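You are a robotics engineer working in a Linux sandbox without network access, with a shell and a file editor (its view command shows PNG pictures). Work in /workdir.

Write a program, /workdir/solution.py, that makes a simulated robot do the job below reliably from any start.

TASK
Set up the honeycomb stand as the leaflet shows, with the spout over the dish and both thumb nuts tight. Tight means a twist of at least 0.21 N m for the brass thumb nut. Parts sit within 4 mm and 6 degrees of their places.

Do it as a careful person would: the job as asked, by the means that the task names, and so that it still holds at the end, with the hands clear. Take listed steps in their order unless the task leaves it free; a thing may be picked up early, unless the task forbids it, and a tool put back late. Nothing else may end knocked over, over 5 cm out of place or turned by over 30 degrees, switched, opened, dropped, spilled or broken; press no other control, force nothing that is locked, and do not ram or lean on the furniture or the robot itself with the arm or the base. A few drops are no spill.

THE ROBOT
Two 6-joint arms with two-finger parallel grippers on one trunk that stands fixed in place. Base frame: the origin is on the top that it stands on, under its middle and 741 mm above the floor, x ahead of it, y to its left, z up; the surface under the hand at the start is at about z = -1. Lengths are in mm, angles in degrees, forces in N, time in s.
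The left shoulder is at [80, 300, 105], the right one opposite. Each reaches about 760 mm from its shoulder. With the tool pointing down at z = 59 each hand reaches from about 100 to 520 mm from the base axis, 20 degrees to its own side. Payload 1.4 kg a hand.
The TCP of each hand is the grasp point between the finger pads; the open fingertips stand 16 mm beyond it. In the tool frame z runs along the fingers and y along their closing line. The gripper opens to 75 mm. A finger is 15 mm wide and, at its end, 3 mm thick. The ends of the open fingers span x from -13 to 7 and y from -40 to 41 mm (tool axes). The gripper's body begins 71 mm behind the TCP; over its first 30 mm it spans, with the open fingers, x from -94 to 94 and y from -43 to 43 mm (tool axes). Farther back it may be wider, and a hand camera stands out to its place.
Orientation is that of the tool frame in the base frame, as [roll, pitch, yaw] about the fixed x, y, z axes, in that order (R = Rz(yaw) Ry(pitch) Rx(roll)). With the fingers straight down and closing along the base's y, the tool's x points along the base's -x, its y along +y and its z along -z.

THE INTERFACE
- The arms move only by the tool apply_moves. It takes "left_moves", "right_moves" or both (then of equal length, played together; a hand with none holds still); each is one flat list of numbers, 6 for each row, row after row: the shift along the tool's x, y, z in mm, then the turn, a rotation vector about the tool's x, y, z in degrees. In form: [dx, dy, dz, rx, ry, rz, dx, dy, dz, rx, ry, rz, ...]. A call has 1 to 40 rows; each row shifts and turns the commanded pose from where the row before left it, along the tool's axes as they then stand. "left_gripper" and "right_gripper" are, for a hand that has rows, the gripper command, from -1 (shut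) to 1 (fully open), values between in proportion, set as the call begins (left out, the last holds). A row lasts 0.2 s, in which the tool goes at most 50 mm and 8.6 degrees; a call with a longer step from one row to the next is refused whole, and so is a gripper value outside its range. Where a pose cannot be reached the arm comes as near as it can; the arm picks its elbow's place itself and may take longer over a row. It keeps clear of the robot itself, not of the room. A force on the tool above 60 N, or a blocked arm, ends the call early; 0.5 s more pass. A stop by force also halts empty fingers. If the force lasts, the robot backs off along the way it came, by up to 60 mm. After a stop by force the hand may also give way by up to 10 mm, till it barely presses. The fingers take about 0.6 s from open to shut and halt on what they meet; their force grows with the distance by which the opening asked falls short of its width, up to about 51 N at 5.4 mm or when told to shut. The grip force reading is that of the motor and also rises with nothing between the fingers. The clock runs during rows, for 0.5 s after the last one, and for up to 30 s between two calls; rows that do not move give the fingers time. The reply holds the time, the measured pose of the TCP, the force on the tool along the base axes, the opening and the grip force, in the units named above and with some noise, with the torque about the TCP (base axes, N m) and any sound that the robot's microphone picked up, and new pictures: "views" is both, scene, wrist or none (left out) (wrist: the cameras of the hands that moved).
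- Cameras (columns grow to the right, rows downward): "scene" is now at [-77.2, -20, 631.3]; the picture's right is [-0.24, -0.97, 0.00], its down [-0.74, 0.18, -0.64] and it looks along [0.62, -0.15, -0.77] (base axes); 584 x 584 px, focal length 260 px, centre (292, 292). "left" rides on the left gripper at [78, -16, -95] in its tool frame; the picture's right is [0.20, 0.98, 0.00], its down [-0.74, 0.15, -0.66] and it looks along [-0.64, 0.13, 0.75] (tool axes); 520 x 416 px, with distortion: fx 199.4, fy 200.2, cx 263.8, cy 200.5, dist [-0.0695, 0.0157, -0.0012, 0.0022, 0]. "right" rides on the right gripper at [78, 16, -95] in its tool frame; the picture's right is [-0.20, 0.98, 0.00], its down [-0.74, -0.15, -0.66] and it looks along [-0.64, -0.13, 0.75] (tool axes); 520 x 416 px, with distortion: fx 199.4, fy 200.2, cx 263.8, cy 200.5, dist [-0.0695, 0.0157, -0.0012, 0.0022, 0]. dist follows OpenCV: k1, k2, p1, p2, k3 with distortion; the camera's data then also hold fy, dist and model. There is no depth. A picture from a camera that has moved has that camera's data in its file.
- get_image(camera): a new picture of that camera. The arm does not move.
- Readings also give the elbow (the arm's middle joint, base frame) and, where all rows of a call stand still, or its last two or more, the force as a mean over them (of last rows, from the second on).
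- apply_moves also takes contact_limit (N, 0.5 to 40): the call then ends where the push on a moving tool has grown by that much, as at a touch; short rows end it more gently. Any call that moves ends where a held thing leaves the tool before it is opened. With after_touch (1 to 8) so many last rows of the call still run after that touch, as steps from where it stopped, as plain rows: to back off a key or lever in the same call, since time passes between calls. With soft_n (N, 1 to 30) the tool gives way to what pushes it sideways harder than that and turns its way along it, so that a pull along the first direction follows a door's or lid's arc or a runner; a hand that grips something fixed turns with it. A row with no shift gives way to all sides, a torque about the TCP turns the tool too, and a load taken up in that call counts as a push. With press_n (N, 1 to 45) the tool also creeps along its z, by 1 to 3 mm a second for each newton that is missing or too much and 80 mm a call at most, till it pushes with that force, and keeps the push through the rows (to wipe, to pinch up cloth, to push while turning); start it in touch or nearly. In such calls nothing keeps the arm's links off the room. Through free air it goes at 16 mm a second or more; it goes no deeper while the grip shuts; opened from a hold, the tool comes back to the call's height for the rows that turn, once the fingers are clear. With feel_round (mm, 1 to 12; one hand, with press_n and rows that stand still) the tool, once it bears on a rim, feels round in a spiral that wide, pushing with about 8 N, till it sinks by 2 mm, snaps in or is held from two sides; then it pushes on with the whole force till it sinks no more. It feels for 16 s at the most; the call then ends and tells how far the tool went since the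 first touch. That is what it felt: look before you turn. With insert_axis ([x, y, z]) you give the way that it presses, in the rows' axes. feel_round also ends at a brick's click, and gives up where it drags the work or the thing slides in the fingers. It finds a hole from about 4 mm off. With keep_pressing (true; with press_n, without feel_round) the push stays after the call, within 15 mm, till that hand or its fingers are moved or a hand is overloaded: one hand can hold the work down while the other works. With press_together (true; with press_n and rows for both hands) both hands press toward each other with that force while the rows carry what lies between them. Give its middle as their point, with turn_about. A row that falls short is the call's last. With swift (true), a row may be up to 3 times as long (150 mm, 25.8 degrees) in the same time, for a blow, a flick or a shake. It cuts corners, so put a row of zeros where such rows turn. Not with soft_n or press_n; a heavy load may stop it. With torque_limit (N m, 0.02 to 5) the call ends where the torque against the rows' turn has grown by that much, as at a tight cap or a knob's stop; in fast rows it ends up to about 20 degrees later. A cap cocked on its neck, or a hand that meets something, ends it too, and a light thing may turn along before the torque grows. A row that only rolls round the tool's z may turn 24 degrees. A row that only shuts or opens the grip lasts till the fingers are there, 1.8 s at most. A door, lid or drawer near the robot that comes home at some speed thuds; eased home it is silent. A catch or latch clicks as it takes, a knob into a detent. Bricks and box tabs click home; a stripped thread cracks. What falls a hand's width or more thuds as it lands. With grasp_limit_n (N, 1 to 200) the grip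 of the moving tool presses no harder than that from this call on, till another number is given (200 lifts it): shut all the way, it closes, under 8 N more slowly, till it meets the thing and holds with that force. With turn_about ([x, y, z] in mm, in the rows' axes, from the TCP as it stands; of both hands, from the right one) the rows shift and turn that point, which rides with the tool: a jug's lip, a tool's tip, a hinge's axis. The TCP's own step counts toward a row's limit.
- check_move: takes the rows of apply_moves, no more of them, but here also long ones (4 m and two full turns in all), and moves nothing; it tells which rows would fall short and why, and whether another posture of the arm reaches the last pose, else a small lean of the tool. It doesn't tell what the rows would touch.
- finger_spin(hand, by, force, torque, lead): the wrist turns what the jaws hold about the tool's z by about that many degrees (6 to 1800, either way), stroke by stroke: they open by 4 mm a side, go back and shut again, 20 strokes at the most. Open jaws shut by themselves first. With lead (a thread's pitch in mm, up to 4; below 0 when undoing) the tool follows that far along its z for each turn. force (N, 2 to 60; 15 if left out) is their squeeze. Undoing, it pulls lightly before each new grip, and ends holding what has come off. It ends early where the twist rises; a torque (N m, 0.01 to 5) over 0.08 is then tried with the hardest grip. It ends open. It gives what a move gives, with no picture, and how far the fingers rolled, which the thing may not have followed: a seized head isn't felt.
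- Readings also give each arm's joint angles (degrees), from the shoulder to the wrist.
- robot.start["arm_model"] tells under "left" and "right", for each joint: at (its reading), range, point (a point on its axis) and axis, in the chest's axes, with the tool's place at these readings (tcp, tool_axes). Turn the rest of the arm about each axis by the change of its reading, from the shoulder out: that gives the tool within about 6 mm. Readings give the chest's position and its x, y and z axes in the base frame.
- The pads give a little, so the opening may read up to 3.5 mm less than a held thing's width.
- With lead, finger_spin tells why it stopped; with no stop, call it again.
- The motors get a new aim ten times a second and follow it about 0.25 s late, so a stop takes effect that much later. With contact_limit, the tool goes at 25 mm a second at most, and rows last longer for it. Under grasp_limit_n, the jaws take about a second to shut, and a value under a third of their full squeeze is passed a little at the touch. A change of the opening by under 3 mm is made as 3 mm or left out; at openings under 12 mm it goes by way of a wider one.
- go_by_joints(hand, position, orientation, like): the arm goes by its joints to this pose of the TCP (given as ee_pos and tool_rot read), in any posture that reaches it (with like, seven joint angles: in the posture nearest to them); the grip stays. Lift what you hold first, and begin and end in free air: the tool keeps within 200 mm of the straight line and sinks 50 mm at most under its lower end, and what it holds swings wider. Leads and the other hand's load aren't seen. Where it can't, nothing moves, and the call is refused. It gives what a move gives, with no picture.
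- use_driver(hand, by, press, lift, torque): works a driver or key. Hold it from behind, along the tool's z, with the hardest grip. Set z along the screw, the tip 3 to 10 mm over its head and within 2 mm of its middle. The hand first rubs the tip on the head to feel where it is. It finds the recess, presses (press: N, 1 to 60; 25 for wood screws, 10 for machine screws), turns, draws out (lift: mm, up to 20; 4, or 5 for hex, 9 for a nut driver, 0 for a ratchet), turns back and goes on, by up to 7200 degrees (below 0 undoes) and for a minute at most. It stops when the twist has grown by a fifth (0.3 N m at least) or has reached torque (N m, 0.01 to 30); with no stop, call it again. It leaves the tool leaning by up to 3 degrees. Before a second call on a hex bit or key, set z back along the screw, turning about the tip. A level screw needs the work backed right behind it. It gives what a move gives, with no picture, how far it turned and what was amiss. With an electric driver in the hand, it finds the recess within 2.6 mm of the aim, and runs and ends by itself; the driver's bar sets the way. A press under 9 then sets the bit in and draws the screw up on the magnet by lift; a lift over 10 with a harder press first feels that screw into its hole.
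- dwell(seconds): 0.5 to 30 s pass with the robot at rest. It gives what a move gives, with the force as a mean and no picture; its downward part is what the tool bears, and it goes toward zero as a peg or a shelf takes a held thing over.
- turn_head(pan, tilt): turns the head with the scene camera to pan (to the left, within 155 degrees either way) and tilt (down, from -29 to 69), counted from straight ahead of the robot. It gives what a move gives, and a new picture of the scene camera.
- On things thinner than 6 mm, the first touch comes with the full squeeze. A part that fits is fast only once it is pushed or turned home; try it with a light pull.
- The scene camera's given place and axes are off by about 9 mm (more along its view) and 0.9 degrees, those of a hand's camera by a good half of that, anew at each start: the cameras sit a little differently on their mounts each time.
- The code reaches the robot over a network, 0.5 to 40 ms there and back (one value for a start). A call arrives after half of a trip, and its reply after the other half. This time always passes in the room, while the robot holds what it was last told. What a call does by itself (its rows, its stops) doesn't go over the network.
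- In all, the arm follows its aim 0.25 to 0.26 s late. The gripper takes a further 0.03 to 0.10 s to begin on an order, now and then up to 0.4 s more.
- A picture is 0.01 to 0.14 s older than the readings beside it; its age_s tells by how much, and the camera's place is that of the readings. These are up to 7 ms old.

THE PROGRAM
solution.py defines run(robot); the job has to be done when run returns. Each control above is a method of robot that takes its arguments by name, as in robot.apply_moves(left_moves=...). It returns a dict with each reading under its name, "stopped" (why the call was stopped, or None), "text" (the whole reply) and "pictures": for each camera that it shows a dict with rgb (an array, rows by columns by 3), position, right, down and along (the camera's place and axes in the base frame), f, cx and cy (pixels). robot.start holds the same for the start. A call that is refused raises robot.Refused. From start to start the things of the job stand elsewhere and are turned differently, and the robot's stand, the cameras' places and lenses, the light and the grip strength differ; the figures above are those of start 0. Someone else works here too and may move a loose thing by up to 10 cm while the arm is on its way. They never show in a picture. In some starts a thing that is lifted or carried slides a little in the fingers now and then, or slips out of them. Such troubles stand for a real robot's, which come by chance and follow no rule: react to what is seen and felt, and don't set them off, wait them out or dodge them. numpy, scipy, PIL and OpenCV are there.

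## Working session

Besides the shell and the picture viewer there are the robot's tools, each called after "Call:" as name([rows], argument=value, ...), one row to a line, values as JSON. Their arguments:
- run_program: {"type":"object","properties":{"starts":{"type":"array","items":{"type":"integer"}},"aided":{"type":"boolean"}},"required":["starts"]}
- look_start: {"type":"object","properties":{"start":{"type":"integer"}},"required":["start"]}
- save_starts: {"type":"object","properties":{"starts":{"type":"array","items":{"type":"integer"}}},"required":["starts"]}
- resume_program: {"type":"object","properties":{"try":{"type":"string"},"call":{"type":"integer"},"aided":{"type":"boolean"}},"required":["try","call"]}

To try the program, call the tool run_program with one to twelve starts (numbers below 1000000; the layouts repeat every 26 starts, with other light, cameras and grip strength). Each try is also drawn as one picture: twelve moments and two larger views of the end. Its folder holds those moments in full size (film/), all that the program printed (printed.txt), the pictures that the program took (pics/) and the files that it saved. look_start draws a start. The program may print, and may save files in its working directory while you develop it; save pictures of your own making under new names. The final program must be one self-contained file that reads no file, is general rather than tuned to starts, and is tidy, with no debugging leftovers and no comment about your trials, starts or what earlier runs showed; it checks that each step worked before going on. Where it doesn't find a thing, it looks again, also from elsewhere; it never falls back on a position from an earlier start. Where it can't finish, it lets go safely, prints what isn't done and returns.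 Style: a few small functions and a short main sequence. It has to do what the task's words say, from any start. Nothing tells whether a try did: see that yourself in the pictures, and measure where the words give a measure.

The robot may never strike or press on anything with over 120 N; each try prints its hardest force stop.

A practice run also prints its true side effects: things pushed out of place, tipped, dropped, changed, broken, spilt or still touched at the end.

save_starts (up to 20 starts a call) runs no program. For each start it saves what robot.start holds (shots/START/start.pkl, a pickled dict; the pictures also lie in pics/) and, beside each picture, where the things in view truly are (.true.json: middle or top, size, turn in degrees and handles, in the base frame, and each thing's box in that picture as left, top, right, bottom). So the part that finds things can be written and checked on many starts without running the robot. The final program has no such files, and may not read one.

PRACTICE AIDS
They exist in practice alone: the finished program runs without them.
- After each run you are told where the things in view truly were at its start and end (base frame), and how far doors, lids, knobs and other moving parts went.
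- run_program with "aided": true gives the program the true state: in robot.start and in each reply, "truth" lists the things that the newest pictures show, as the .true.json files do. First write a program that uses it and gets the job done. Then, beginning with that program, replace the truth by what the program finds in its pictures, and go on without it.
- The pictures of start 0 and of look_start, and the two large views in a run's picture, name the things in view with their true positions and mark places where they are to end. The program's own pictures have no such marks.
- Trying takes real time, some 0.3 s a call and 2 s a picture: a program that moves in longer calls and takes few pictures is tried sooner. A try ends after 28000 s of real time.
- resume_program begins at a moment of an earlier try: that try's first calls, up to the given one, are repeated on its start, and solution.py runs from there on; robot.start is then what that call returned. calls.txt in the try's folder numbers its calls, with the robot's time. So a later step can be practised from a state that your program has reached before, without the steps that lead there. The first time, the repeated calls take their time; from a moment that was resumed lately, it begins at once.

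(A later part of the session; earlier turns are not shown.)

```bash
cd /workdir && cat src/45_room.py src/50_planning.py
```

```text
# ---------------------------------------------------------------- the room

SURVEY = np.array([(0, -10, -15, 80, 0, 0), (-5, 5, -30, 75, -30, -105), (-25, -10, -5, 65, 65, -100),
                   (-45, -5, -15, 75, -25, -105), (-65, -10, -25, 85, 5, -80), (-70, -20, 0, 80, 25, 105),
                   (-30, -15, -13, 85, -10, 10), (65, -15, -15, 75, 0, 105), (70, 15, -30, 75, -70, -105),
                   (65, -5, -15, 80, -35, -90), (25, -10, -5, 85, -40, -90)], float)
PARKED = np.array([40, -20, -18, 80, 0, 0], float)
MIRROR = {"left": 1, "right": np.array([-1, 1, 1, 1, -1, -1])}
LARGE, SMALL = (LEAFLET, BASE, FRAME), (BLOCK, POST, POST, BAR, GUTTER, DISH, NUT, NUT)


class Room:
    """The robot and what it knows of its surroundings."""

    def __init__(self, robot):
        self.robot, self.head, self.clarity = robot, Unknown(7, 0.6), 0
        self.arms = [Arm(self, hand) for hand in SIDE]
        self.things = [Thing(PLATE, arm.seat) for arm in self.arms]

    def call(self, control, **arguments):
        try:
            reply = getattr(self.robot, control)(**arguments)
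        except self.robot.Refused as refusal:
            raise Trouble(str(refusal)) from None
        for arm in self.arms:
            arm.note(reply)
        return reply

    def all(self, *shapes):
        return [thing for thing in self.things if thing.shape in shapes]

    def stand(self):
        """The base and the parts that are on it."""
        return self.all(BASE) + [thing for thing in self.things if isinstance(thing.on, Thing)]

    def placed(self, without=None):
        return [(thing.pose(), thing.shape) for thing in self.things if thing is not without and thing.on not in self.arms]

    def look(self, *arms):
        reply = self.call("apply_moves", views="wrist", **{arm.hand + "_moves": [0] * 6 for arm in arms})
        return [View(reply["pictures"][arm.hand], self.arms, arm) for arm in arms]

    def glance(self, pan, tilt):
        reply = self.call("turn_head", pan=pan, tilt=tilt)
        return [View(reply["pictures"]["scene"], self.arms, mount=self.head)]

    def refit(self, views, *things, rounds=(1, 0.3, 0)):
        """Corrects the things' poses and the arms' readings. Gives how well the first thing fits; 1 is usual."""
        fits, counts = fit(views, things, self.things, slacks(views), rounds=rounds)
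        return fits[0] / self.clarity if counts[0] > 15 else 1

    def confirm(self, views, thing, *others):
        """Like refit, but tries farther off too, and insists that the thing is there."""
        free = [t.error for t in (thing, *others)] + slacks(views)
        before, tries = [u.value.copy() for u in free], []
        for scale, odds in ((1, 1.25), (3, 1)):
            for unknown, value in zip(free, before):
                unknown.value = value.copy()
            thing.error.spread *= scale
            quality = self.refit(views, thing, *others)
            thing.error.spread /= scale
            tries.append((quality * odds, quality, [u.value for u in free]))
        _, quality, values = max(tries, key=lambda t: t[0])
        for unknown, value in zip(free, values if quality > 0.5 else before):
            unknown.value = value
        if quality <= 0.5:
            thing.missing = thing.on not in self.arms
            raise Trouble(f"the {thing.shape.name} is not where it was")
        if values is tries[1][2]:
            thing.doubt(*thing.error.spread)

    def rise(self):
        """Lifts both hands straight up from where they start, leaning them no more than needed."""
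        for arm in self.arms:
            F = frames(arm.hand, arm.aim)
            leaning = F[6] @ turned(F[1, :3, 1] @ F[6, :3, :3], -np.arange(60))
            q = angles(arm.hand, shifted(Z, np.linspace(0, 330 - F[6, 2, 3], 16))[:, None] @ leaning)
            arm.play(q[np.arange(16), (leeway(q) > 0).argmax(1)])
            arm.play(ramp(arm.goal, SURVEY[-1] * MIRROR[arm.hand]))

    def look_round(self):
        """Pictures the table from all sides, with the hands high above all that stands on it."""
        views = self.glance(0, 58)
        for arm in self.arms:
            for q in [] if arm.load else SURVEY * MIRROR[arm.hand]:
                arm.slack = Unknown(*SLACK)
                arm.play(ramp(arm.goal, q), 75)
                views += self.look(arm)
            views += self.glance(25 * SIDE[arm.hand], 50)
        return views

    def survey(self, views, groups, unknowns=()):
        """Looks for each group of things in turn, and calibrates the unknowns on all that is found."""
        pairs, free, fits = landmarks(views), [*unknowns, *slacks(views)], []
        for tolerance in (20, 12, 8, 5, 3, 2, 1.4, 1, 1, 0.8):
            advance(free, np.linalg.solve(*landmark_terms(pairs, free, tolerance)))
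        known = [thing for thing in self.things if thing not in sum(groups, [])]
        for group in groups:
            for thing in group:
                fits.append(search(thing, views, [t for t in known if not (t.on and thing.shape is BASE)]))
                known.append(thing)
                if thing.shape is FRAME and not self.all(CRADLE):
                    known.append(Thing(CRADLE, shifted(Z, -6) @ thing.pose()))
            loose = [lying(t, 5, 3 if t.shape is POST else 1) for t in known if not t.on and t.shape not in (PLATE, LEAFLET)]
            fit(views, loose, known, free, lambda more: landmark_terms(pairs, more, 0.8), (0.16, 0.16, 0, 0))
        self.things, self.clarity = known, self.clarity or np.median(fits)
        for arm in self.arms:
            arm.goal = arm.stance.joints()

    def explore(self):
        """Calibrates arms and cameras, and finds everything on the table."""
        self.rise()
        groups = [[Thing(shape) for shape in group] for group in (LARGE, SMALL)]
        self.survey(self.look_round(), groups, [u for arm in self.arms for u in (arm.foot, arm.offsets, arm.mount)] + [self.head])

    def explore_again(self):
        """Finds all loose parts anew."""
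        self.survey(self.look_round(), [[t for t in self.all(BASE, FRAME, *SMALL) if t.missing or not t.on]])
# ---------------------------------------------------------------- planning

LEVERS = np.array([8, 8, 7, 4.5, 3.5, 2.5])  # about how many mm the hand moves per degree of each joint
BACK, LIFT = 45, 35


def gaps(centres, radii, placed, spheres):
    """How far spheres are from the table, placed shapes and other spheres, up to 50."""
    points, gap = centres.reshape(-1, 3), np.minimum(centres[..., 2], radii + 50).ravel()
    groups = np.array_split(spheres, len(spheres) // 16 + 1)
    middles = [apply(T, shape.centre) for T, shape in placed] + [group[:, :3].mean(0) for group in groups]
    apart = cdist(middles, points)
    for (T, shape), far in zip(placed, apart):
        near = np.flatnonzero(far - shape.radius < gap)
        if len(near):
            gap[near] = np.minimum(gap[near], box_gaps(points[near], T @ shape.solids, shape.halves))
    for group, middle, far in zip(groups, middles[len(placed):], apart[len(placed):]):
        near = np.flatnonzero(far - (norm(group[:, :3] - middle) + group[:, 3]).max() < gap)
        gap[near] = np.minimum(gap[near], (cdist(group[:, :3], points[near]) - group[:, 3:]).min(0))
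    return gap.reshape(centres.shape[:-1]) - radii


def arm_gaps(centres, radii, placed, spheres):
    """Like gaps, for an arm's spheres, which must also keep off its own upper links."""
    gap = gaps(centres, radii, placed, np.vstack([POLE, *spheres]))
    for k in range(-9, 0):
        gap[:, :-16] = np.minimum(gap[:, :-16], norm(centres[:, :-16] - centres[:, k, None]) - radii[:-16] - radii[k] - 14)
    return gap[:, :-1]


def route(arm, goal, opening):
    """Joint angles between which the arm can go straight to the goal, clear of everything."""
    placed, others, ends = arm.room.placed(), [arm.other.body(load=arm.other.load)], np.array([arm.goal, goal])

    def clearance(q):
        return arm_gaps(*arm.spheres(q, opening, arm.load), placed, others)

    def farthest(a, b):
        """How far the way from a to b is free. Near its two ends, the route may be as tight as they are."""
        steps = np.linspace(a, b, int(norm((b - a) * LEVERS) / 12) + 2)[1:]
        for q in np.array_split(steps, len(steps) // 12 + 1):
            needed = (tight + 0.1 * cdist(q * LEVERS, ends * LEVERS)[..., None]).min(1)
            free = (clearance(q) > np.minimum(needed, margin)).all(1) & (arm.leeway(q) > min(1, *arm.leeway(ends)) - 0.1)
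            if not free.all():
                return np.vstack([a, q])[free.argmin()]
            a = q[-1]
        return b

    def grow(tree, target):
        way = tree[norm(([way[-1] for way in tree] - target) * LEVERS).argmin()]
        tree.append(way + [farthest(way[-1], target)])
        return tree[-1][-1]

    def shorten(way):
        nodes, short = [q for a, b in zip(way, way[1:]) for q in np.linspace(a, b, 4)[1:]], way[:1]
        while nodes:
            k = next((k for k in reversed(range(len(nodes))) if farthest(short[-1], nodes[k]) is nodes[k]), 0)
            nodes, short = nodes[k + 1:], short + [nodes[k]]
        return short

    tight, trees, margin = np.minimum(clearance(ends), 0.8 * clearance(ends)) - 1, ([[ends[0]]], [[goal]]), 30
    for attempt in range(700):
        spread = RNG.uniform(5, 70) * RNG.normal((0, -0.4, -0.3, 0, 0, 0), 4 / LEVERS)
        target = ends[0] + np.clip(RNG.uniform(-0.4, 1.4), 0, 1) * (goal - ends[0]) + spread
        node = grow(trees[attempt % 2], np.clip(target, *(RANGE.T + arm.offsets.value + [[2], [-2]])) if attempt else goal)
        if grow(trees[1 - attempt % 2], node) is node:
            return shorten(shorten(trees[1][-1] + trees[0][-1][-2::-1])[::-1])
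        margin *= 0.9988
    raise Trouble("no free path")


@functools.cache
def grasps(shape):
    """Tool poses in a part's frame that leave the hand clear of it, their widths, and what speaks against them."""
    found = []
    for (centre, across, width), flip, shallow in itertools.product(shape.pinches, BOTH, (0, 1)):
        turn = Rotation.align_vectors([flip * np.array(across)], [Y])[0].as_rotvec(degrees=True)
        G = pose(centre, turn) @ turned(Y, np.arange(0, 360, 10)) @ shifted(Z, -10 * shallow)
        for hand in SIDE:
            centres, radii = hand_spheres(hand, width + 10)
            gap = box_gaps(apply(G, centres).reshape(-1, 3), shape.solids, shape.halves).reshape(len(G), len(radii)) - radii
            G = G[(gap > np.where(centres[:, 2] < -65, 8, 0)).all(1)]
        found += [(T, width, 0.6 * shallow) for T in G]
    return [np.array(column) for column in zip(*found)]


class Station:
    """A pose in which a part is taken or let go, the poses it is held in beside that, and the cost of using it."""

    def __init__(self, kind, T, lift, cost=0, swing=0):
        self.kind, self.T, self.cost = kind, T, cost
        self.held = shifted(Z, np.linspace(0, lift, int(lift / 30) + 1 + (lift > 0))) @ T
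        if swing:
            self.held = np.vstack([T @ turned(Z, [swing, swing / 2]), self.held])


def headroom(room, thing):
    """How far a thing has to be lifted to come free."""
    heights = np.arange(LIFT, 170, 15)
    points = apply(shifted(Z, heights) @ thing.pose(), thing.shape.points)
    return heights[(gaps(points, np.zeros(points.shape[1]), room.placed(thing), POLE).min(1) > 12).argmax()]


def waystations(room, thing):
    """Free spots on the table for a new grip, and poses in the air for a hand-over."""
    shape, placed = thing.shape, room.placed(thing)
    spots = RNG.dirichlet(np.full(len(placed), 0.15), 1200) @ np.array([T[:3, 3] * (1, 1, 0) for T, _ in placed])
    lying = pose(spots, np.outer(RNG.uniform(0, 360, len(spots)), Z)) @ shape.rests[0]
    around = apply(lying, shape.points[::3]) * (1, 1, 0) + 60 * Z
    raised = [(shifted(Z, 54) @ T, other) for T, other in placed]
    lying = lying[gaps(around, np.zeros(around.shape[1]), raised, POLE).min(1) > 35][:150]
    turns = np.vstack([Rotation.random(170, RNG).as_rotvec(degrees=True), np.outer(RNG.uniform(0, 360, 80), Z)])
    aloft = pose(RNG.uniform((220, -130, 150), (480, 130, 430), (250, 3)), turns) @ pose(-shape.centre)
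    return ([Station("table", T, LIFT, 3 + shape.centre[2] / 12) for T in lying]
            + [Station("air", T, 0, 3 + 200 / shape.radius) for T in aloft])


class Plan:
    """Finds the cheapest chain of grasps that takes a part to one of its goals."""

    def __init__(self, room, thing, goals, between):
        self.room, self.thing, self.goals, self.between = room, thing, goals, between
        self.G, self.widths, self.flaws = grasps(thing.shape)
        if thing.on in room.arms:
            self.G = np.vstack([self.G, [inv(thing.local())]])
            self.widths, self.flaws = np.r_[self.widths, thing.on.opening], np.r_[self.flaws, 0]
        self.costs, self.checked = {}, set()
        marks = apply(self.G, [(0, 0, 0), (-40, 0, -60), (-44, 0, -130), (80, 0, -105)])
        sizes = (20, 58, 50, 40)
        self.clash = np.any([cdist(marks[:, i], marks[:, j]) < sizes[i] + sizes[j] for i in range(4) for j in range(4)], 0)

    def rough(self, station):
        """Cost of each arm and grasp at a station, judged by reach and balance alone."""
        if station not in self.costs:
            tools, shape = station.T @ self.G, self.thing.shape
            spare = np.array([arm.leeway(arm.solve(tools)) for arm in self.room.arms])
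            low = apply(tools, [(0, 0, 17), (-95, 0, -50), (106, 0, -92)])[..., 2].min(1)
            torque = shape.weight * norm((tools[:, :3, 3] - apply(station.T, shape.centre))[:, :2])
            self.costs[station] = np.where((spare > 1) & (low > -4), 3 * np.exp(-spare / 5) + (torque / 70) ** 2 + self.flaws, np.inf)
        return self.costs[station]

    def postures(self, station, a, g):
        """Joint angles and spheres of an arm while it uses grasps at a station."""
        arm, G = self.room.arms[a], self.G[g][:, None]
        tools = np.concatenate([station.held @ G, station.T @ G @ shifted(Z, [-BACK / 3, -BACK * 2 / 3])], 1)
        opening = np.minimum(self.widths[g] + (12 if station.kind == "goal" else 24), 75)
        q = arm.solve(tools)
        centres, radii = arm.spheres(q.reshape(-1, 6), opening.repeat(q.shape[1]))
        return q, centres, radii, 1.5 + 0.07 * np.maximum(norm(centres - tools[..., :3, 3].reshape(-1, 1, 3)) - 20, 0)

    def check(self, station, a, g, partner=()):
        """Adds what the way in and out and the surroundings cost."""
        g = [k for k in g if (station, a, k, *partner) not in self.checked]
        if g:
            self.checked.update((station, a, k, *partner) for k in g)
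            q, centres, radii, wanted = self.postures(station, a, g)
            other = self.room.arms[1 - a]
            others = [other.body(PARKED * MIRROR[other.hand], 75)]
            others += [other.body(other.solve(station.T @ self.G[h]), min(self.widths[h] + 24, 75)) for h in partner]
            gap = arm_gaps(centres, radii, self.room.placed(self.thing), others)
            clear = ((gap + 1) / wanted[:, :-1]).reshape(len(g), -1).min(1)
            spare = self.room.arms[a].leeway(q).min(1)
            self.costs[station][a, g] += np.where((spare > 0) & (clear > 0), 5 * np.exp(-np.abs(spare) / 2) + 8 * np.exp(-2.5 * np.abs(clear)), np.inf)
        return bool(g)

    def exact(self, station):
        for a, costs in enumerate(self.rough(station)):
            self.check(station, a, np.flatnonzero(costs < np.inf))
        return self.costs[station]

    def extend(self, value, chains):
        """Allows one more change of grip. Gives, for each arm and grasp, the cost still to come and its chain."""
        better, longer = value.copy(), dict(chains)
        for station in self.between:
            costs = self.rough(station)
            onward = costs + value + station.cost
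            for a in (0, 1):
                b = 1 - a if station.kind == "air" else onward.min(1).argmin()
                old, new = np.flatnonzero(costs[a] + onward[b].min() < better[a]), np.flatnonzero(onward[b] < np.inf)
                if len(old):
                    totals = np.where(self.clash[old][:, new] & (station.kind == "air"), np.inf, costs[a, old, None] + onward[b, new])
                    for g, total, h in zip(old, totals.min(1), new[totals.argmin(1)]):
                        if total < better[a, g]:
                            better[a, g], longer[a, g] = total, [(station, b, h)] + chains[b, h]
        return better, longer

    def chain(self):
        """The stations in turn, each with the arm and the grasp that hold the part from there on."""
        start = Station("start", self.thing.pose(), headroom(self.room, self.thing))
        if self.thing.on in self.room.arms:
            first = np.full((2, len(self.G)), np.inf)
            first[self.room.arms.index(self.thing.on), -1] = 0
        else:
            first = self.exact(start)
        last = np.array([self.exact(goal) + goal.cost for goal in self.goals])
        direct = {(a, g): [(self.goals[k], a, g)] for (a, g), k in np.ndenumerate(last.argmin(0))}
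        for _ in range(150):
            value, chains = last.min(0), direct
            for changes in (1, 2, 3):
                if (first + value).min() > first.min() + last.min() + 4 * changes:
                    value, chains = self.extend(value, chains)
            a, g = np.unravel_index((first + value).argmin(), value.shape)
            self.total = (first + value)[a, g]
            if np.isinf(self.total):
                break
            chain = [(start, a, g)] + chains[a, g]
            before = sum(self.costs[s][a, g] + self.costs[s][b, h] for (_, a, g), (s, b, h) in zip(chain, chain[1:-1]))
            for (_, a, g), (station, b, h) in zip(chain, chain[1:-1]):
                self.check(station, a, [g], (h,) * (station.kind == "air"))
                self.check(station, b, [h], (g,) * (station.kind == "air"))
                before -= self.costs[station][a, g] + self.costs[station][b, h]
            if before > -1.5:
                return [(station, self.room.arms[a], self.G[g], self.widths[g]) for station, a, g in chain]
        raise Trouble("no way to grasp it and bring it there")
```

```bash
cd /workdir && cat src/60_handling.py src/70_assembly.py
```

```text
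# ---------------------------------------------------------------- handling

def travel(arm, goal, opening=None):
    """Moves the arm through free air, and sets the fingers on the way."""
    ways = [route(arm, goal, max(opening or 0, arm.opening)) for _ in range(3 if arm.load else 1)]
    way = min(ways, key=lambda w: norm(np.diff(w, axis=0) * LEVERS).sum())
    path = np.vstack([ramp(a, b, 28 if arm.load else 40) for a, b in zip(way, way[1:])])
    path += np.outer(np.linspace(1, 0, len(path)), arm.trim)
    arm.trim, arm.slack = np.zeros(6), Unknown(*2.5 * SLACK)
    if opening:
        arm.play(path[:len(path) // 2 + 1])
        path = path[len(path) // 2:]
    arm.play(path, opening)


def park(arm):
    if not np.allclose(arm.goal, PARKED * MIRROR[arm.hand]):
        travel(arm, PARKED * MIRROR[arm.hand])


def watch(arm, points, views=(), avoid=()):
    """Takes a picture of the points from close by, and from another side than the given views."""
    room, count, target = arm.room, 12000, points.mean(0)
    away = unit(RNG.normal((0, 0, 0.6), (1, 1, 0.6), (count, 3)))
    far = RNG.uniform(110, 520, count) + 0.6 * norm(points - target).max()
    ahead = unit(RNG.uniform(-0.4, 0.4, (count, 3)) - away)
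    right = unit(np.cross(ahead, RNG.normal(size=(count, 3))))
    C = pose(target + far[:, None] * away)
    C[:, :3, :3] = np.stack([right, np.cross(ahead, right), ahead], -1)
    q = arm.solve(C @ inv(MOUNT[arm.hand]))
    merit = (arm.leeway(q) > 4) * np.clip(0.4 + 2 * away[:, 2], 0, 1) / (far + 0.04 * norm((q - arm.goal) * LEVERS))
    for view in views:
        merit *= 0.15 + norm(np.cross(away, unit(view.chain()[0][:3, 3] - target)))
    best = np.argsort(-merit)[:np.count_nonzero(merit)]
    if len(best):
        others = [arm.other.body(load=arm.other.load), *avoid]
        best = best[arm_gaps(*arm.spheres(q[best], arm.opening), room.placed(), others).min(1) > 28][:50]
    if not len(best):
        return []
    solids, spheres = [(t.pose(), t.shape) for t in room.things], np.c_[arm.other.spheres(arm.other.goal, arm.other.opening)]
    for k in best:
        sight = points - C[k, :3, 3]
        reach = free_length(C[k, :3, 3], unit(sight), solids, np.vstack([spheres, np.c_[arm.spheres(q[k], arm.opening)]]))
        merit[k] *= np.mean((reach > norm(sight) - 1) & (unit(sight) @ ahead[k] > 0.7))
    travel(arm, q[best[merit[best].argmax()]])
    return room.look(arm)


def grip(arm, width, force=200):
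    arm.send([arm.aim], 0, grasp_limit_n=force)
    if arm.opening > width + 0.5:
        arm.send([arm.aim] * 2)
    if not max(width - 6, EMPTY) < arm.opening < width + 4:
        raise Trouble("the fingers did not get hold of it")


def release(arm, by=14):
    """Takes the strain out of the arm where it stands, and opens the fingers."""
    arm.send(np.linspace(arm.aim, arm.read, 3)[1:])
    arm.goal, arm.trim = arm.stance.joints(), -arm.slack.value
    arm.send([arm.aim], arm.opening + by)
    if arm.load:
        arm.load.put(arm.load.pose())


def back_off(arm):
    path = arm.solve(arm.pose() @ shifted(Z, np.linspace(0, -BACK * 2 / 3, 6)))
    arm.play(path[np.minimum.accumulate(arm.leeway(path)) > min(arm.leeway(path[0]), 0) - 3])


def in_hand(thing):
    """Lets a fit slide and swivel the thing between the pads."""
    return thing.doubt(4, 0.7, 4, 1, 4, 1.5)


def take(arm, thing, G, width):
    """Takes a thing from where it lies or from the other hand."""
    room, giver = arm.room, thing.on
    travel(arm, arm.solve(thing.pose() @ G @ shifted(Z, -BACK)), min(width + 24, 75))
    room.confirm(room.look(*room.arms) if giver else room.look(arm), in_hand(thing) if giver else lying(thing, 3, 3))
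    for back in (22, 8, 0):
        arm.anchor()
        arm.glide(thing.pose() @ G @ shifted(Z, -back))
    grip(arm, width)
    if giver:
        release(giver)
        thing.put(inv(G), arm)
        back_off(giver)
    else:
        height = headroom(room, thing)
        thing.put(inv(G), arm)
        arm.glide(shifted(Z, height) @ arm.pose(), 6)
    room.confirm(room.look(arm), in_hand(thing))


def put_down(thing, T):
    arm, room = thing.on, thing.on.room
    travel(arm, arm.solve(shifted(Z, LIFT) @ T @ inv(thing.local())))
    room.confirm(room.look(arm), in_hand(thing))
    for height in (15, 5, -4):
        arm.anchor()
        arm.glide(shifted(Z, height) @ T @ inv(thing.local()), 4)
    release(arm)
    thing.put(T)
    back_off(arm)
    room.confirm(room.look(arm), lying(thing, 4, 4))


def plan(room, thing, goals, between):
    """A chain of grasps to one of the goals; tries more places for a change of grip where there is none."""
    for _ in range(2):
        with contextlib.suppress(Trouble):
            return Plan(room, thing, goals, between).chain()
        between += waystations(room, thing) + waystations(room, thing)
    return Plan(room, thing, goals, between).chain()


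def bring(room, thing, goals):
    """Gets the thing into a hand that can take it to one of the goals, and gives that goal."""
    between = waystations(room, thing)
    for _ in range(8):
        (_, arm, G, width), (station, taker, H, breadth), *_ = plan(room, thing, goals, between)
        park(arm.other)
        if thing.on is not arm:
            take(arm, thing, G, width)
        elif station in goals:
            return station
        elif station.kind == "table":
            put_down(thing, station.T)
        else:
            travel(arm, arm.solve(station.T @ G))
            take(taker, thing, H, breadth)
    raise Trouble("it does not come to lie right in the fingers")


def withdraw(room):
    """After a mishap: lets go of what is not carried, puts down what is, and parks the arms."""
    for arm in sorted(room.arms, key=lambda a: a.load is not None):
        thing = arm.load
        with contextlib.suppress(Trouble):
            if thing and arm.opening > EMPTY:
                spots = [station for station in waystations(room, thing) if station.kind == "table"]
                put_down(thing, bring(room, thing, spots[:30]).T)
        with contextlib.suppress(Trouble):
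            if arm.load and arm.opening < EMPTY:
                thing.put(NOWHERE)
            if not arm.load and arm_gaps(*arm.spheres(arm.goal[None], 75), room.placed(), []).min() < 15:
                release(arm)
                back_off(arm)
        for _ in range(3):
            with contextlib.suppress(Trouble):
                park(arm)
# ---------------------------------------------------------------- assembling

HOVER, SEAT = 12, pose((-4, 0, 202))
CATCH, THREAD = 30, 2160  # a nut's turn till it has caught, and till it is down on the bar; the pitch is 1 mm
TWIST = 0.4  # N m, enough above the 0.21 asked to make up for the noise of the reading


class Place:
    """Where a part belongs on another, how far it slides down to get there, and the spots that have to mate."""

    def __init__(self, shape, on, T, depth, marks, drops=(0,)):
        self.shape, self.on, self.T, self.depth, self.marks, self.drops = shape, on, T, depth, apply(T, marks), drops
        self.thing, self.ways = None, turned(Z, np.arange(0, 360, shape.period or 15))
        if shape is BAR:
            self.ways = np.vstack([self.ways, self.ways @ pose(2 * shape.centre, 180 * X)])

    def middle(self):
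        return apply(self.on.pose() @ self.T, self.shape.centre)

    def goals(self):
        """For each way the part can go in: its station, its final pose, and how far it has to slide by itself."""
        return {Station("goal", self.on.pose() @ self.T @ shifted(Z, drop) @ way, self.depth + HOVER - drop, drop / 3,
                        -CATCH * (self.shape is NUT)): (self.T @ way, drop) for way in self.ways for drop in self.drops}


def around(r, z, *spots):
    return [(x + r * c, y + r * s, z) for x, y in spots or [(0, 0)] for c, s in circle(1)]


def leaflet(room):
    """The places of the parts, in the leaflet's order."""
    base, drops = room.all(BASE)[0], (0, 10, 20, 35, 50)
    return [Place(DISH, base, pose((0, -42, 27.5)), 7, around(32, 8)),
            *[Place(POST, base, pose((110 * s, 29, 9), (90 + 90 * s) * Z), 19, around(26, 22)) for s in BOTH],
            Place(GUTTER, base, pose((0, 8, 75)), 138, around(8, 128, (104, 21), (-104, 21)), drops),
            Place(FRAME, base, pose((0, 29, 97)), 116, around(8, 106, (104, 0), (-104, 0)), drops),
            Place(BAR, base, pose((0, 29, 199)), 19, around(5, 18, (114, 0), (-114, 0)), (0, 5, 12)),
            *[Place(NUT, post, SEAT @ shifted(Z, THREAD / 360), 1, around(5, 1) + around(16, 24)) for post in room.all(POST)]]


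class Fitting:
    """A held part over its place, watched by both hands."""

    def __init__(self, room, place):
        goals = place.goals()
        self.home, self.drop = goals[bring(room, place.thing, list(goals))]
        self.room, self.place, self.thing, self.arm, self.aside = room, place, place.thing, place.thing.on, (0, 0)

    def tool(self, height, turn=0):
        return self.place.on.pose() @ pose((*self.aside, height)) @ self.home @ turned(Z, turn) @ inv(self.thing.local())

    def miss(self):
        """How far the mating spots of the part are from where they end."""
        spots = self.place.marks - self.place.depth * Z
        return apply(inv(self.place.on.pose()) @ self.thing.pose() @ inv(self.home), spots) - spots

    def height(self):
        return self.miss()[:, 2].mean()

    def measure(self, anew):
        """Finds how the part lies in the fingers and where the stand is; anew, the other hand picks new viewpoints."""
        room, arm, place = self.room, self.arm, self.place
        views = room.look(arm) if anew else room.look(*room.arms)
        avoid = [arm.body(arm.solve(self.tool(height, turn)), 75, self.thing)
                 for height in np.arange(0, place.depth, 35) for turn in {0, -CATCH * (place.shape is NUT)}]
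        for _ in range(2 * anew):
            views += watch(arm.other, apply(place.on.pose(), place.marks), views, avoid)
        base, *parts = room.stand()
        room.confirm(views, lying(base, 3, 1), *parts)
        room.confirm(views, in_hand(self.thing), base, *parts)

    def settle(self, height):
        for _ in range(6):
            self.arm.anchor()
            self.arm.glide(self.tool(height), 3)
            if norm((self.miss() - (*self.aside, height)) * (1, 1, 0.25)).max() < 0.9:
                break

    def slide_in(self, attempt):
        """Lowers the part till it is held up. Tells whether that is far enough in."""
        depth = self.place.depth
        self.settle(depth + 4)
        for height in np.linspace(depth - 13, self.drop - 6, int((depth - self.drop + 12) / 22) + 1):
            self.arm.glide(self.tool(height), 4)
            if self.height() > height + 9:
                break
        return self.height() < min(self.drop + min(depth / 2, 12 + 8 * attempt), depth - 3.5)

    def catch_thread(self):
        """Presses the nut on the stud and turns it. Tells whether it then withstands a light pull."""
        arm = self.arm
        self.settle(3.5)
        for turn in (0, -CATCH):
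            arm.glide(self.tool(-1, turn), 2, push=arm.strain(arm.goal, -2.5 * Z, self.thing.local()[:3, 3]))
        low = self.height()
        arm.glide(self.tool(10, -CATCH), 2)
        return self.height() < low + 4

    def join(self):
        """Tries to get the part in, each time a little farther from where the hole is seen, and lets go of it."""
        arm, place = self.arm, self.place
        travel(arm, arm.solve(self.tool(place.depth + HOVER)))
        for attempt in range(10):
            self.measure(attempt % 4 == 0)
            self.aside = apply(turned(Z, 137.5 * attempt), X * attempt ** 0.5)[:2]
            if self.catch_thread() if place.shape is NUT else self.slide_in(attempt):
                release(arm)
                self.thing.put(self.home, place.on, (0.3, 0.25) if place.shape in (POST, NUT) else (1, 0.6))
                return back_off(arm)
            arm.glide(self.tool(place.depth + HOVER), 5)
        raise Trouble("it does not go in")


def nut_grip(nut, lean, turns):
    """Tool poses that pinch a nut with the very fingertips, clear of the bar."""
    return pose(nut.middle() + 3 * Z) @ turned(Z, turns) @ turned(Y, 180 - lean) @ pose((-1.5, 0, -11.5))


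def longest_stroke(room, nut):
    """The arm, its lean, and the first and last bearing of the longest turn that it can give the nut."""
    turns, strokes = np.arange(720, 0, -2.5), []
    for arm, lean in itertools.product(room.arms, range(-60, 76, 5)):
        q = arm.solve(shifted(Z, -3) @ nut_grip(nut, lean, turns))
        centres, radii = arm.spheres(q, 46)
        spare = arm_gaps(centres, radii, room.placed(nut), [arm.other.body(PARKED * MIRROR[arm.other.hand])])
        free = (arm.leeway(q) > 2.5) & (spare > 0.06 * norm(centres - nut.middle())[:, :-1]).all(1)
        stretch = turns[max(np.split(np.arange(len(turns)), np.flatnonzero(~free)), key=len)[1:]]
        if len(stretch) > 6:
            half = min(np.ptp(stretch), 125) / 2
            strokes.append((half - abs(lean) / 100, arm, lean, stretch.mean() + half, stretch.mean() - half))
    if not strokes:
        raise Trouble("no hand can turn it")
    return max(strokes, key=lambda stroke: stroke[0])[1:]


def tighten(room, nut):
    """Screws the nut down stroke by stroke, till it stops a fresh grip at once with the full twist."""
    arm, lean, first, last = longest_stroke(room, nut)

    def arc(a, b, step):
        return arm.solve(nut_grip(nut, lean, np.linspace(a, b, int(abs(b - a) / step) + 2)))

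    park(arm.other)
    bearing, stiff = (first + last) / 2, False
    travel(arm, arm.solve(nut_grip(nut, lean, bearing) @ shifted(Z, -20)), 46)
    room.confirm(room.look(arm), nut, *[thing for thing in room.stand() if thing is not nut])
    arm.trim = -arm.slack.value
    arm.glide(nut_grip(nut, lean, bearing), 4)
    for _ in range(int(1.3 * THREAD / (first - last)) + 4):
        arm.play(arc(bearing, first, 7.8))
        left = 360 * (nut.local() - SEAT)[2, 3]
        gentle = stiff or left < first - last + 400
        grip(arm, 28, 200 if gentle else 20)
        begun, was_stiff, stiff = arm.pose(), stiff, False
        try:
            arm.play(arc(first, last, 3 if gentle else 7.8), torque_limit=TWIST)
        except Trouble as stop:
            if "torque" not in str(stop):
                raise
            stiff = True
        turn = twist(arm.pose() @ inv(begun))[5]
        arm.send([arm.aim], 46)
        arm.trim, bearing = -arm.slack.value, first + turn
        nut.put(shifted(Z, max(turn, -left) / 360) @ nut.local(), nut.on)
        if stiff and was_stiff and turn > -20:
            nut.put(SEAT, nut.on)
            return back_off(arm)
    raise Trouble("it does not get tight")


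def inspect(room, place):
    """Checks that a part sits in its place, from more sides if it does not seem to."""
    thing, views = place.thing, room.look(*room.arms)
    home, spread = thing.local(), thing.error.spread
    for arm in (None, *room.arms):
        if arm:
            views += watch(arm, apply(thing.pose(), thing.shape.points), views[2:])
        quality = room.refit(views, thing.doubt(2, 2, 4, 2, 2, 2), *[t for t in room.stand() if t is not thing])
        seen, shift = thing.pose(), thing.middle() - apply(place.on.pose() @ home, thing.shape.centre)
        tilt = norm(thing.error.value[3:5 + bool(thing.shape.period)])
        thing.put(home, place.on, spread)
        if quality > 0.5 and norm(shift) < 4.5 and tilt < 6:
            return
    if thing.shape is not NUT:
        thing.put(seen)
    raise Trouble("it does not sit right")


def install(room, place):
    """Gets a part to sit in its place, starting afresh after each mishap."""
    for attempt in range(5):
        try:
            if attempt:
                room.explore_again()
            if not place.thing or place.thing.on is not place.on:
                free = [thing for thing in room.all(place.shape) if thing not in room.stand()]
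                place.thing = min(free, key=lambda thing: (not thing.on, norm(thing.middle() - place.middle())))
                Fitting(room, place).join()
            if place.shape is NUT:
                tighten(room, place.thing)
            return inspect(room, place)
        except Trouble as trouble:
            print(f"{place.shape.name}: {trouble}")
            withdraw(room)
    raise Trouble("too many mishaps")


def run(robot):
    room, left = Room(robot), None
    try:
        room.explore()
        left = leaflet(room)
        while left:
            install(room, left[0])
            left.pop(0)
    except Trouble as trouble:
        print(f"Not done ({trouble}):", ", ".join(place.shape.name for place in left) if left else "all of it")
    withdraw(room)
```

```bash
cd /workdir && cat tmp/full.py dev/harness.py dev/lib.py dev/mk.sh dev/o.sh dev/ed.py; cat tmp/det.py tmp/mkroom.py tmp/plan.py; ls tmp runs | head -150
```

```text
_run=run
def brief(a): return '['+' '.join(f'{v:.1f}' for v in np.ravel(a))+']'
def tru(sh): return ' '.join(f'{brief(t[1])}y{t[3]:.0f}t{t[4]}' for t in truth({'comb frame':'frame'}.get(sh.name,sh.name)) if abs(t[1][0])<150 and abs(t[1][1])<90)
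def wrap(owner,name,after):
    old=owner[name] if isinstance(owner,dict) else getattr(owner,name)
    def f(*a,**k):
        r=old(*a,**k); after(r,*a); return r
    owner.__setitem__(name,f) if isinstance(owner,dict) else setattr(owner,name,f)
def instrument():
    G=globals(); G['print']=lambda *a:log('PRINT',*a)
    def dump(r,s,views,*things):
        k=0
        while os.path.exists(f'fit_{SPY.n}_{k}.pkl'): k+=1
        pickle.dump((s,views,things,SPY.truth,r),open(f'fit_{SPY.n}_{k}.pkl','wb'))
    Q=[]; wrap(Room,'refit',lambda r,*a:Q.append(r))
    oc=Room.confirm
    def confirm(s,views,*things):
        T=things[0].local()
        try: oc(s,views,*things)
        finally: dump(0,s,views,*things); log(' conf',things[0].shape.name,len(views),brief(Q[-2:]),brief(apply(things[0].local(),things[0].shape.centre)-apply(T,things[0].shape.centre)),f'{norm(twist(inv(T)@things[0].local())[3:]):.1f}')
    Room.confirm=confirm
    oi=inspect
    def ins(room,place):
        orf=Room.refit
        def rf(s,views,*things,**k):
            r=orf(s,views,*things,**k); dump(r,s,views,*things); log(' insp',len(views),f'{r:.1f}',brief(things[0].error.value),tru(place.shape)); return r
        Room.refit=rf
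        try: oi(room,place)
        finally: Room.refit=orf
    G['inspect']=ins
    wrap(G,'take',lambda r,arm,t,g,w:log(' took',arm.hand,arm.opening,brief(twist(inv(t.local()))[:3])))
    wrap(G,'put_down',lambda r,t,T:log(' put down'))
    wrap(Fitting,'settle',lambda r,s,h:log(' settled',brief(s.miss().mean(0)),tru(s.thing.shape)))
    for n in ('slide_in','catch_thread'): wrap(Fitting,n,lambda r,s,*a:log(' IN' if r else ' notin',brief(s.miss().mean(0)),tru(s.thing.shape),f'drop{s.drop}'*bool(s.drop)))
    wrap(G,'longest_stroke',lambda r,*a:log(' stroke',r[0].hand,r[1],r[2]-r[3]))
    wrap(G,'search',lambda r,t,*a:log(' found',t.shape.name,f'{r:.2f}',brief(t.middle()),f'up{t.pose()[2,2]:.0f}') if SPY.n>70 else 0)
    osv=Room.survey
    def sv(s,views,*a): pickle.dump((s,views,a),open(f'survey_{SPY.n}.pkl','wb')); osv(s,views,*a); log('surveyed',f'{s.clarity:.2f}')
    Room.survey=sv
    wrap(G,'leaflet',lambda r,room:G.update(LEFT=r))
    oin=install
    def inst(room,place): save(room,place.shape.name,left=LEFT); oin(room,place)
    G['install']=inst
def finish(room):
    seen={}
    if SPY.truth:
        b=room.all(BASE)[0].middle(); room.glance(float(np.degrees(np.arctan2(b[1],b[0]+80))),50)
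        log('FINAL',' | '.join(sh.name[-4:]+' '+tru(sh) for sh in (DISH,POST,GUTTER,FRAME,BAR,NUT)))
def run(robot):
    instrument(); rooms=[]
    try:
        if RESUME:
            d=restore(robot,*RESUME); room=d['room']; globals()['LEFT']=left=d['left']; rooms.append(room)
            for _ in range(min(STEPS,len(left))): install(room,left[0]); left.pop(0)
            withdraw(room)
        else:
            wrap(Room,'explore',lambda r,s:rooms.append(s)); _run(Spy(robot))
        finish(rooms[0])
    except Exception: log(traceback.format_exc())
RESUME,STEPS=None,9
# dev only: logging, checkpoints
import os,sys,pickle,types,time,traceback,builtins
np.set_printoptions(precision=2,suppress=True,linewidth=220)
_T0=time.time(); _m=types.ModuleType('sol'); sys.modules['sol']=_m
for _n,_c in list(globals().items()):
    if isinstance(_c,type) and _n in ('Room','Arm','Stance','Thing','Unknown','View','Shape','Station','Place'): _c.__module__='sol'; setattr(_m,_n,_c)
def _shape(n): return [s for s in globals().values() if isinstance(s,Shape) and s.name==n][0]
_shape.__module__='sol'; _m._shape=_shape
Shape.__reduce__=lambda s:(_shape,(s.name,))
Room.__getstate__=lambda s:{k:v for k,v in s.__dict__.items() if k!='robot'}
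def _vget(s):
    if not hasattr(s,'png'): s.png=cv2.imencode('.png',s.rgb,[cv2.IMWRITE_PNG_COMPRESSION,1])[1]
    return {k:v for k,v in s.__dict__.items() if k not in('image','rgb')}
def _vset(s,d):
    s.__dict__.update(d); s.rgb=cv2.imdecode(s.png,1); s.image=cv2.GaussianBlur(np.float32(s.rgb)@OPPONENT.T,(0,0),0.6)
View.__getstate__,View.__setstate__=_vget,_vset
class Spy:
    def __init__(s,robot,n=0): s.r,s.n,s.start,s.Refused,s.last,s.truth=robot,n,robot.start,robot.Refused,robot.start,[]; globals()['SPY']=s
    def __getattr__(s,name):
        def f(**kw):
            r=getattr(s.r,name)(**kw); s.n+=1; s.last=r
            if 'truth' in r: s.truth=r['truth']
            with open('replies.pkl','ab') as o: pickle.dump((s.n,name,kw,{k:v for k,v in r.items() if k!='pictures'}),o)
            if r['stopped']: log('STOP',r['stopped'][:200])
            for l in r['text'].split('\n')[bool(r['stopped']):]:
                if not l.startswith(('time_s','left_','right_','chest','head pan','left joints allow','right joints allow')): log('TEXT',l[:220])
            return r
        return f
def log(*a):
    with open('out.txt','a') as o: builtins.print(f"[{SPY.n} {SPY.last.get('time_s',0):.0f}s {time.time()-_T0:.0f}r]",*a,file=o)
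def save(room,tag='',**extra):
    pickle.dump(dict(room=room,**extra),open(f'ck_{SPY.n}.pkl','wb')); log('checkpoint',tag)
def restore(robot,run,n):
    d=pickle.load(open(f'/workdir/runs/{run}/ck_{n}.pkl','rb')); d['room'].robot=Spy(robot,n); return d
def spy_fits():
    old=Room.refit
    def refit(s,views,*things,**kw):
        k=0
        while os.path.exists(f'fit_{SPY.n}_{k}.pkl'): k+=1
        with open(f'fit_{SPY.n}_{k}.pkl','wb') as o:
            r=old(s,views,*things,**kw); pickle.dump((s,views,things,SPY.truth,r),o)
        return r
    Room.refit=refit
def truth(*names):
    b=[t for t in SPY.truth if 'stand base' in t['name']]
    B=inv(pose(b[0]['centre'][:2]+[b[0]['foot_top_z'][0]],b[0]['yaw']*Z)) if b else np.eye(4)
    return [(t['name'][-6:],apply(B,t['centre']).round(1).tolist(),round(t['foot_top_z'][0]+B[2,3]),(t['yaw']-(b[0]['yaw'] if b else 0)+180)%360-180,t['tilt']) for t in SPY.truth if any(t['name'].endswith(n) for n in names)]
import os; os.environ['OMP_NUM_THREADS']='1'; os.environ['OPENBLAS_NUM_THREADS']='1'
import glob,sys,pickle,time,types
sys.path.insert(0,'/workdir/dev')
for _f in sorted(glob.glob('/workdir/src/[0-9]*.py')): exec(compile(open(_f).read(),_f,'exec'))
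from mont import montage
import layouts
np.set_printoptions(precision=2,suppress=True,linewidth=200)
NAMES={'honeycomb stand base':BASE,'grooved post':POST,'honey dish':DISH,'honey gutter':GUTTER,'honeycomb frame':FRAME,'top bar':BAR,'brass thumb nut':NUT,'comb holder':CRADLE,'post holder':BLOCK,'honeycomb stand leaflet':LEAFLET}
def true_things(L):
    out={}
    for t in L:
        if t['name'] in NAMES:
            sh=NAMES[t['name']]; T=pose(t['centre'][:2]+[6*(sh is FRAME)],Z*t['yaw'])@sh.rests[int(t['tilt']==90)]
            if not any(o.shape is sh and norm((o.pose()-T)[:3,3])<5 for o in out): out[Thing(sh,T)]=1
    return list(out)
def load_survey(run):
    run='/workdir/runs/'+run
    if os.path.exists(run+'/survey.pkl'):
        room,views=pickle.load(open(run+'/survey.pkl','rb')); s=int(run.split('start')[1])%26
        for v in views: del v.png
        return room,views,true_things([t for n,r in replies(run[14:]).items() if n<56 for t in r[2].get('truth',[])]+layouts.things(s))
    L=pickle.load(open(run+'/log.pkl','rb')); room=Room(types.SimpleNamespace(start=L[0])); views=[]
    for r in L:
        for a in room.arms: a.note(r)
        for c,p in r['pictures'].items():
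            if r is not L[0] or c=='scene': views.append(View(p,room.arms,{a.hand:a for a in room.arms}.get(c),room.head))
    return room,views,true_things([t for r in L for t in r['truth']])
def yaw(T): return np.degrees(np.arctan2(T[1,0],T[0,0]))
def compare(things,truth):
    m=[min([o for o in truth if o.shape is t.shape] or [t],key=lambda o:norm(o.middle()-t.middle())) for t in things]
    cen=lambda L:np.array([t.middle()[:2]@(1,1j) for t in L]); a,b=cen(things),cen(m); ok=(abs(a-b)<25)&[t.shape not in(LEAFLET,PLATE) for t in things]
    r=((b[ok]-b[ok].mean())*np.conj(a[ok]-a[ok].mean())).sum(); sc=abs(r)/(abs(a[ok]-a[ok].mean())**2).sum(); r/=abs(r); e=(a-a[ok].mean())*r*sc+b[ok].mean()-b
    return sc,[(t,abs(d),(yaw(t.pose())+np.angle(r,1)-yaw(o.pose())+t.shape.period/2)%max(t.shape.period,1e-9)-t.shape.period/2) for t,o,d in zip(things,m,e)]
def draw(view,things,scale=2,scenery=()):
    im=cv2.resize(view.rgb,None,fx=scale,fy=scale,interpolation=cv2.INTER_CUBIC); C=view.chain()[0]; B=view.blockers({*things,*scenery})
    for t in things:
        for u in outline(view,C,t.chain(view)[0],t.shape,B)[1]: cv2.circle(im,tuple(np.rint(((u+.5)*scale-.5)*16).astype(int).tolist()),14,(255,0,255) if isinstance(t.on,Arm) else (0,255,0),-1,cv2.LINE_AA,4)
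    return im
def crop(view,things,at,size=110,scale=4,scenery=()):
    u,ok=view.project(apply(inv(view.chain()[0]),np.array([at],float))); im=draw(view,things,scale,scenery)
    return cv2.getRectSubPix(im,(size*scale,size*scale),tuple(np.clip(u[0],0,600)*scale))
exec(open('/workdir/dev/harness.py').read())
def load_fit(run,n): return pickle.load(open(f'/workdir/runs/{run}/fit_{n if "_" in str(n) else str(n)+"_0"}.pkl','rb'))
def replies(run):
    f=open(f'/workdir/runs/{run}/replies.pkl','rb'); out={}
    try:
        while 1: r=pickle.load(f); out[r[0]]=r[1:]
    except EOFError: return out
def show(run,ns,out='tmp/v.png',scale=1.3,cols=3,all_things=False,zoom=None):
    ims=[]
    for n in ns:
        room,views,things,tr,res=load_fit(run,n)
        for v in views:
            if zoom: im=crop(v,list(things),zoom[0](room,things),zoom[1],zoom[2],room.things)
            else: im=draw(v,room.things if all_things else list(things),scale,room.things)
            cv2.putText(im,f'{n} {v.arm.hand if v.arm else "scene"}',(4,16),0,.6,(255,255,0),2); ims.append(im)
    sheet(ims,out,cols)
def sheet(ims,out='tmp/v.png',cols=3):
    h,w=max(i.shape[0] for i in ims),max(i.shape[1] for i in ims); cols=min(cols,len(ims)); M=np.zeros((h*-(-len(ims)//cols),w*cols,3),np.uint8)
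    for k,i in enumerate(ims): M[k//cols*h:k//cols*h+i.shape[0],k%cols*w:k%cols*w+i.shape[1]]=i
    cv2.imwrite(out,M[...,::-1])
#!/bin/bash
# dev/mk.sh exp.py : src + harness + experiment -> solution.py
cd /workdir; python3 - "$@" <<'P'
import glob,sys
files=sorted(glob.glob('src/[0-9]*.py'))+(['dev/harness.py']+sys.argv[1:] if sys.argv[1:] else [])
open('solution.py','w').write('\n\n'.join(open(f).read().strip()+'\n' for f in files))
P
python3 -m py_compile solution.py && wc -l solution.py
#!/bin/bash
sed -E 's/array\(//g; s/\]\)/]/g; s/ +/ /g; s/\[ /[/g; s/np.float64//g' /workdir/runs/$1/out.txt | grep -v '^ [^F]' | grep -v '^$'
def sub(p,a,b,n=1):
    p=path(p); s=open(p).read(); assert s.count(a)>=1,(p,a); open(p,'w').write(s.replace(a,b) if n==0 else s.replace(a,b,n))
def cut(p,a,b,new):
    p=path(p); s=open(p).read(); i=s.index(a); j=s.index(b,i) if b else len(s); open(p,'w').write(s[:i]+new+s[j:])
def path(p):
    import glob
    return glob.glob(f'/workdir/src/{p}_*.py')[0] if isinstance(p,int) else p
exec(open('dev/lib.py').read())
for run in sys.argv[1:]:
    room,views,truth=load_survey(run); t0=time.time(); self=room
    pairs = landmarks(views); out=[]
    free = [u for arm in self.arms for u in (arm.foot, arm.offsets, arm.mount)] + [self.head] + slacks(views)
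    for tolerance in (20, 12, 8, 5, 3, 2, 1.4, 1, 1, 0.8): advance(free, np.linalg.solve(*landmark_terms(pairs, free, tolerance)))
    for group in ([LEAFLET,BASE,FRAME],[BLOCK,POST,POST,BAR,GUTTER,DISH,NUT,NUT]):
        for shape in group:
            ov=overheads(views,self.things); res=[]
            for r,rest in enumerate(shape.rests):
                for k,(score,T) in enumerate(candidates(shape,rest,ov,16 if r==0 and shape is POST else 6 if r==0 else 3)):
                    t=lying(Thing(shape,T),4,min(450/norm((apply(rest,shape.corners))[...,:2]).max(),20))
                    if not overlaps(t,self.things):
                        q,n=fit(views,[t],self.things); res.append((q[0],score,r,k,n[0],t))
            best=max(res,key=lambda x:x[0]+.3*x[1]+.05*(x[2]==0 and shape is not FRAME)); self.things.append(best[-1]); out.append((shape.name,best[-1].pose(),[(*x[:5],x[5].pose()) for x in res]))
            if shape is FRAME: self.things.append(Thing(CRADLE, shifted(Z, -6) @ best[-1].pose()))
        fit(views, [lying(thing, 5, 3 if thing.shape is POST else 1) for thing in self.things[3:]], self.things, free, lambda unknowns: landmark_terms(pairs, unknowns, 0.8), (0.16, 0.16, 0, 0))
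    sc,c=compare(self.things[2:],truth); pickle.dump((out,[(t.shape.name,d,a) for t,d,a in c]),open(f'tmp/det_{run}.pkl','wb'))
    print(run,f'{time.time()-t0:.0f}s',[(t.shape.name,round(d),round(a)) for t,d,a in c if (d>3 or abs(a)>4) and t.shape is not LEAFLET],flush=True)
exec(open('dev/lib.py').read())
for run in sys.argv[1:]:
    room,views,truth=load_survey(run); room.survey(views); pickle.dump((room,views,truth),open(f'tmp/room_{run}.pkl','wb'))
exec(open('dev/lib.py').read())
def lean(T): return np.degrees(np.arccos(-T[2,2]))*(1 if T[2,0]<0 else -1)
STEPS=[(DISH,[(0,-42,28,0)],6,(0,)),(POST,[(-110,29,8,0),(110,29,8,180)],20,(0,)),(POST,[(-110,29,8,0),(110,29,8,180)],20,(0,)),(GUTTER,[(0,8,74,0)],138,(0,10,20,35,50)),(FRAME,[(0,29,96,0)],116,(0,10,20,35,50)),(BAR,[(0,29,198,0)],19,(0,5,12)),(NUT,[(-114,29,214,0)],3,(0,)),(NUT,[(114,29,214,0)],3,(0,))]
for s in map(int,sys.argv[1:]):
    room=Room(types.SimpleNamespace(start=layouts.start(s))); room.things+=true_things(layouts.things(s)); base=room.all(BASE)[0]; out=[]; used=[]
    for sh,places,depth,drops in STEPS:
        c=[t for t in room.all(sh) if t.on is None]; places=[p for p in places if p not in used]
        if not c:
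            t=Thing(sh,np.eye(4)); t.put(pose(places[0][:3],places[0][3]*Z),base); room.things.append(t); continue
        t=c[0]; t0=time.time()
        sym=turned(Z,np.arange(0,360,sh.period or 15))
        if sh is BAR: sym=np.vstack([sym,sym@pose((0,0,12),180*X)])
        goals=[]
        for p in places:
            for S in sym:
                for d in drops: g=Station('goal',shifted(Z,d)@base.pose()@pose(p[:3],p[3]*Z)@S,depth+12-d,d/3,-30*(sh is NUT)); g.p,g.d=p,d; goals.append(g)
        P=Plan(room,t,goals,waystations(room,t))
        try:
            ch=P.chain(); g=ch[-1][0]; p=g.p
            out.append(f"{sh.name[-4:]} "+''.join(({'air':'^','table':'_','start':''}[st.kind])+a.hand[0].upper() for st,a,G,w in ch[:-1])+f" c{P.total:.0f} l{lean(g.T@ch[-1][2]):.0f}"+(f" x{ch[-1][2][0,3]:.0f}" if sh in(FRAME,BAR) else '')+(f" DROP{g.d}" if g.d else '')+f" {time.time()-t0:.0f}s")
        except Trouble: p=places[0]; out.append(f"{sh.name[-4:]} FAIL {time.time()-t0:.0f}s")
        used.append(p); t.put(pose(p[:3],p[3]*Z),base)
    print(s,' | '.join(out),flush=True)
runs:
002_start0
004_start9
005_start14
005_start7
005_start9
006_start9
008_start0
008_start2
008_start27
008_start29
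008_start31
008_start4
009_start11
009_start12
009_start13
009_start19
009_start22
009_start24
009_start33
009_start36
009_start43
009_start57
009_start6
009_start8
010_start0
010_start3
010_start7
010_start9
011_start0
012_start0
013_start14
013_start2
013_start21
013_start5
013_start7
013_start8
014_start5
015_start5
016_start5
017_start5
018_start5
019_start5
020_start0

tmp:
a.png
a.py
b.png
det.py
det_008_start0.pkl
det_008_start2.pkl
det_008_start27.pkl
det_008_start29.pkl
det_008_start31.pkl
det_008_start4.pkl
det_009_start11.pkl
det_009_start12.pkl
det_009_start13.pkl
det_009_start19.pkl
det_009_start22.pkl
det_009_start24.pkl
det_009_start33.pkl
det_009_start36.pkl
det_009_start43.pkl
det_009_start57.pkl
det_009_start6.pkl
det_009_start8.pkl
det_010_start0.pkl
det_010_start3.pkl
det_010_start7.pkl
det_010_start9.pkl
det_013_start14.pkl
det_013_start2.pkl
det_013_start21.pkl
det_013_start5.pkl
det_013_start7.pkl
det_013_start8.pkl
e1.py
e2.py
e3.py
e4.py
e5.py
feas.py
full.py
links.py
list.py
list2.py
mkroom.py
o1.txt
o2.txt
ortho.py
plan.py
room_008_start0.pkl
room_008_start2.pkl
room_008_start27.pkl
room_008_start29.pkl
room_008_start31.pkl
room_008_start4.pkl
room_009_start11.pkl
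room_009_start12.pkl
room_009_start13.pkl
room_009_start19.pkl
room_009_start22.pkl
room_009_start24.pkl
room_009_start33.pkl
room_009_start36.pkl
room_009_start43.pkl
room_009_start57.pkl
room_009_start6.pkl
room_009_start8.pkl
room_010_start0.pkl
room_010_start3.pkl
room_010_start7.pkl
room_010_start9.pkl
room_013_start14.pkl
room_013_start2.pkl
room_013_start21.pkl
room_013_start5.pkl
room_013_start7.pkl
room_013_start8.pkl
s14.txt
s7.txt
s9.txt
show.py
survey.py
survey2.py
t.py
v.png
```

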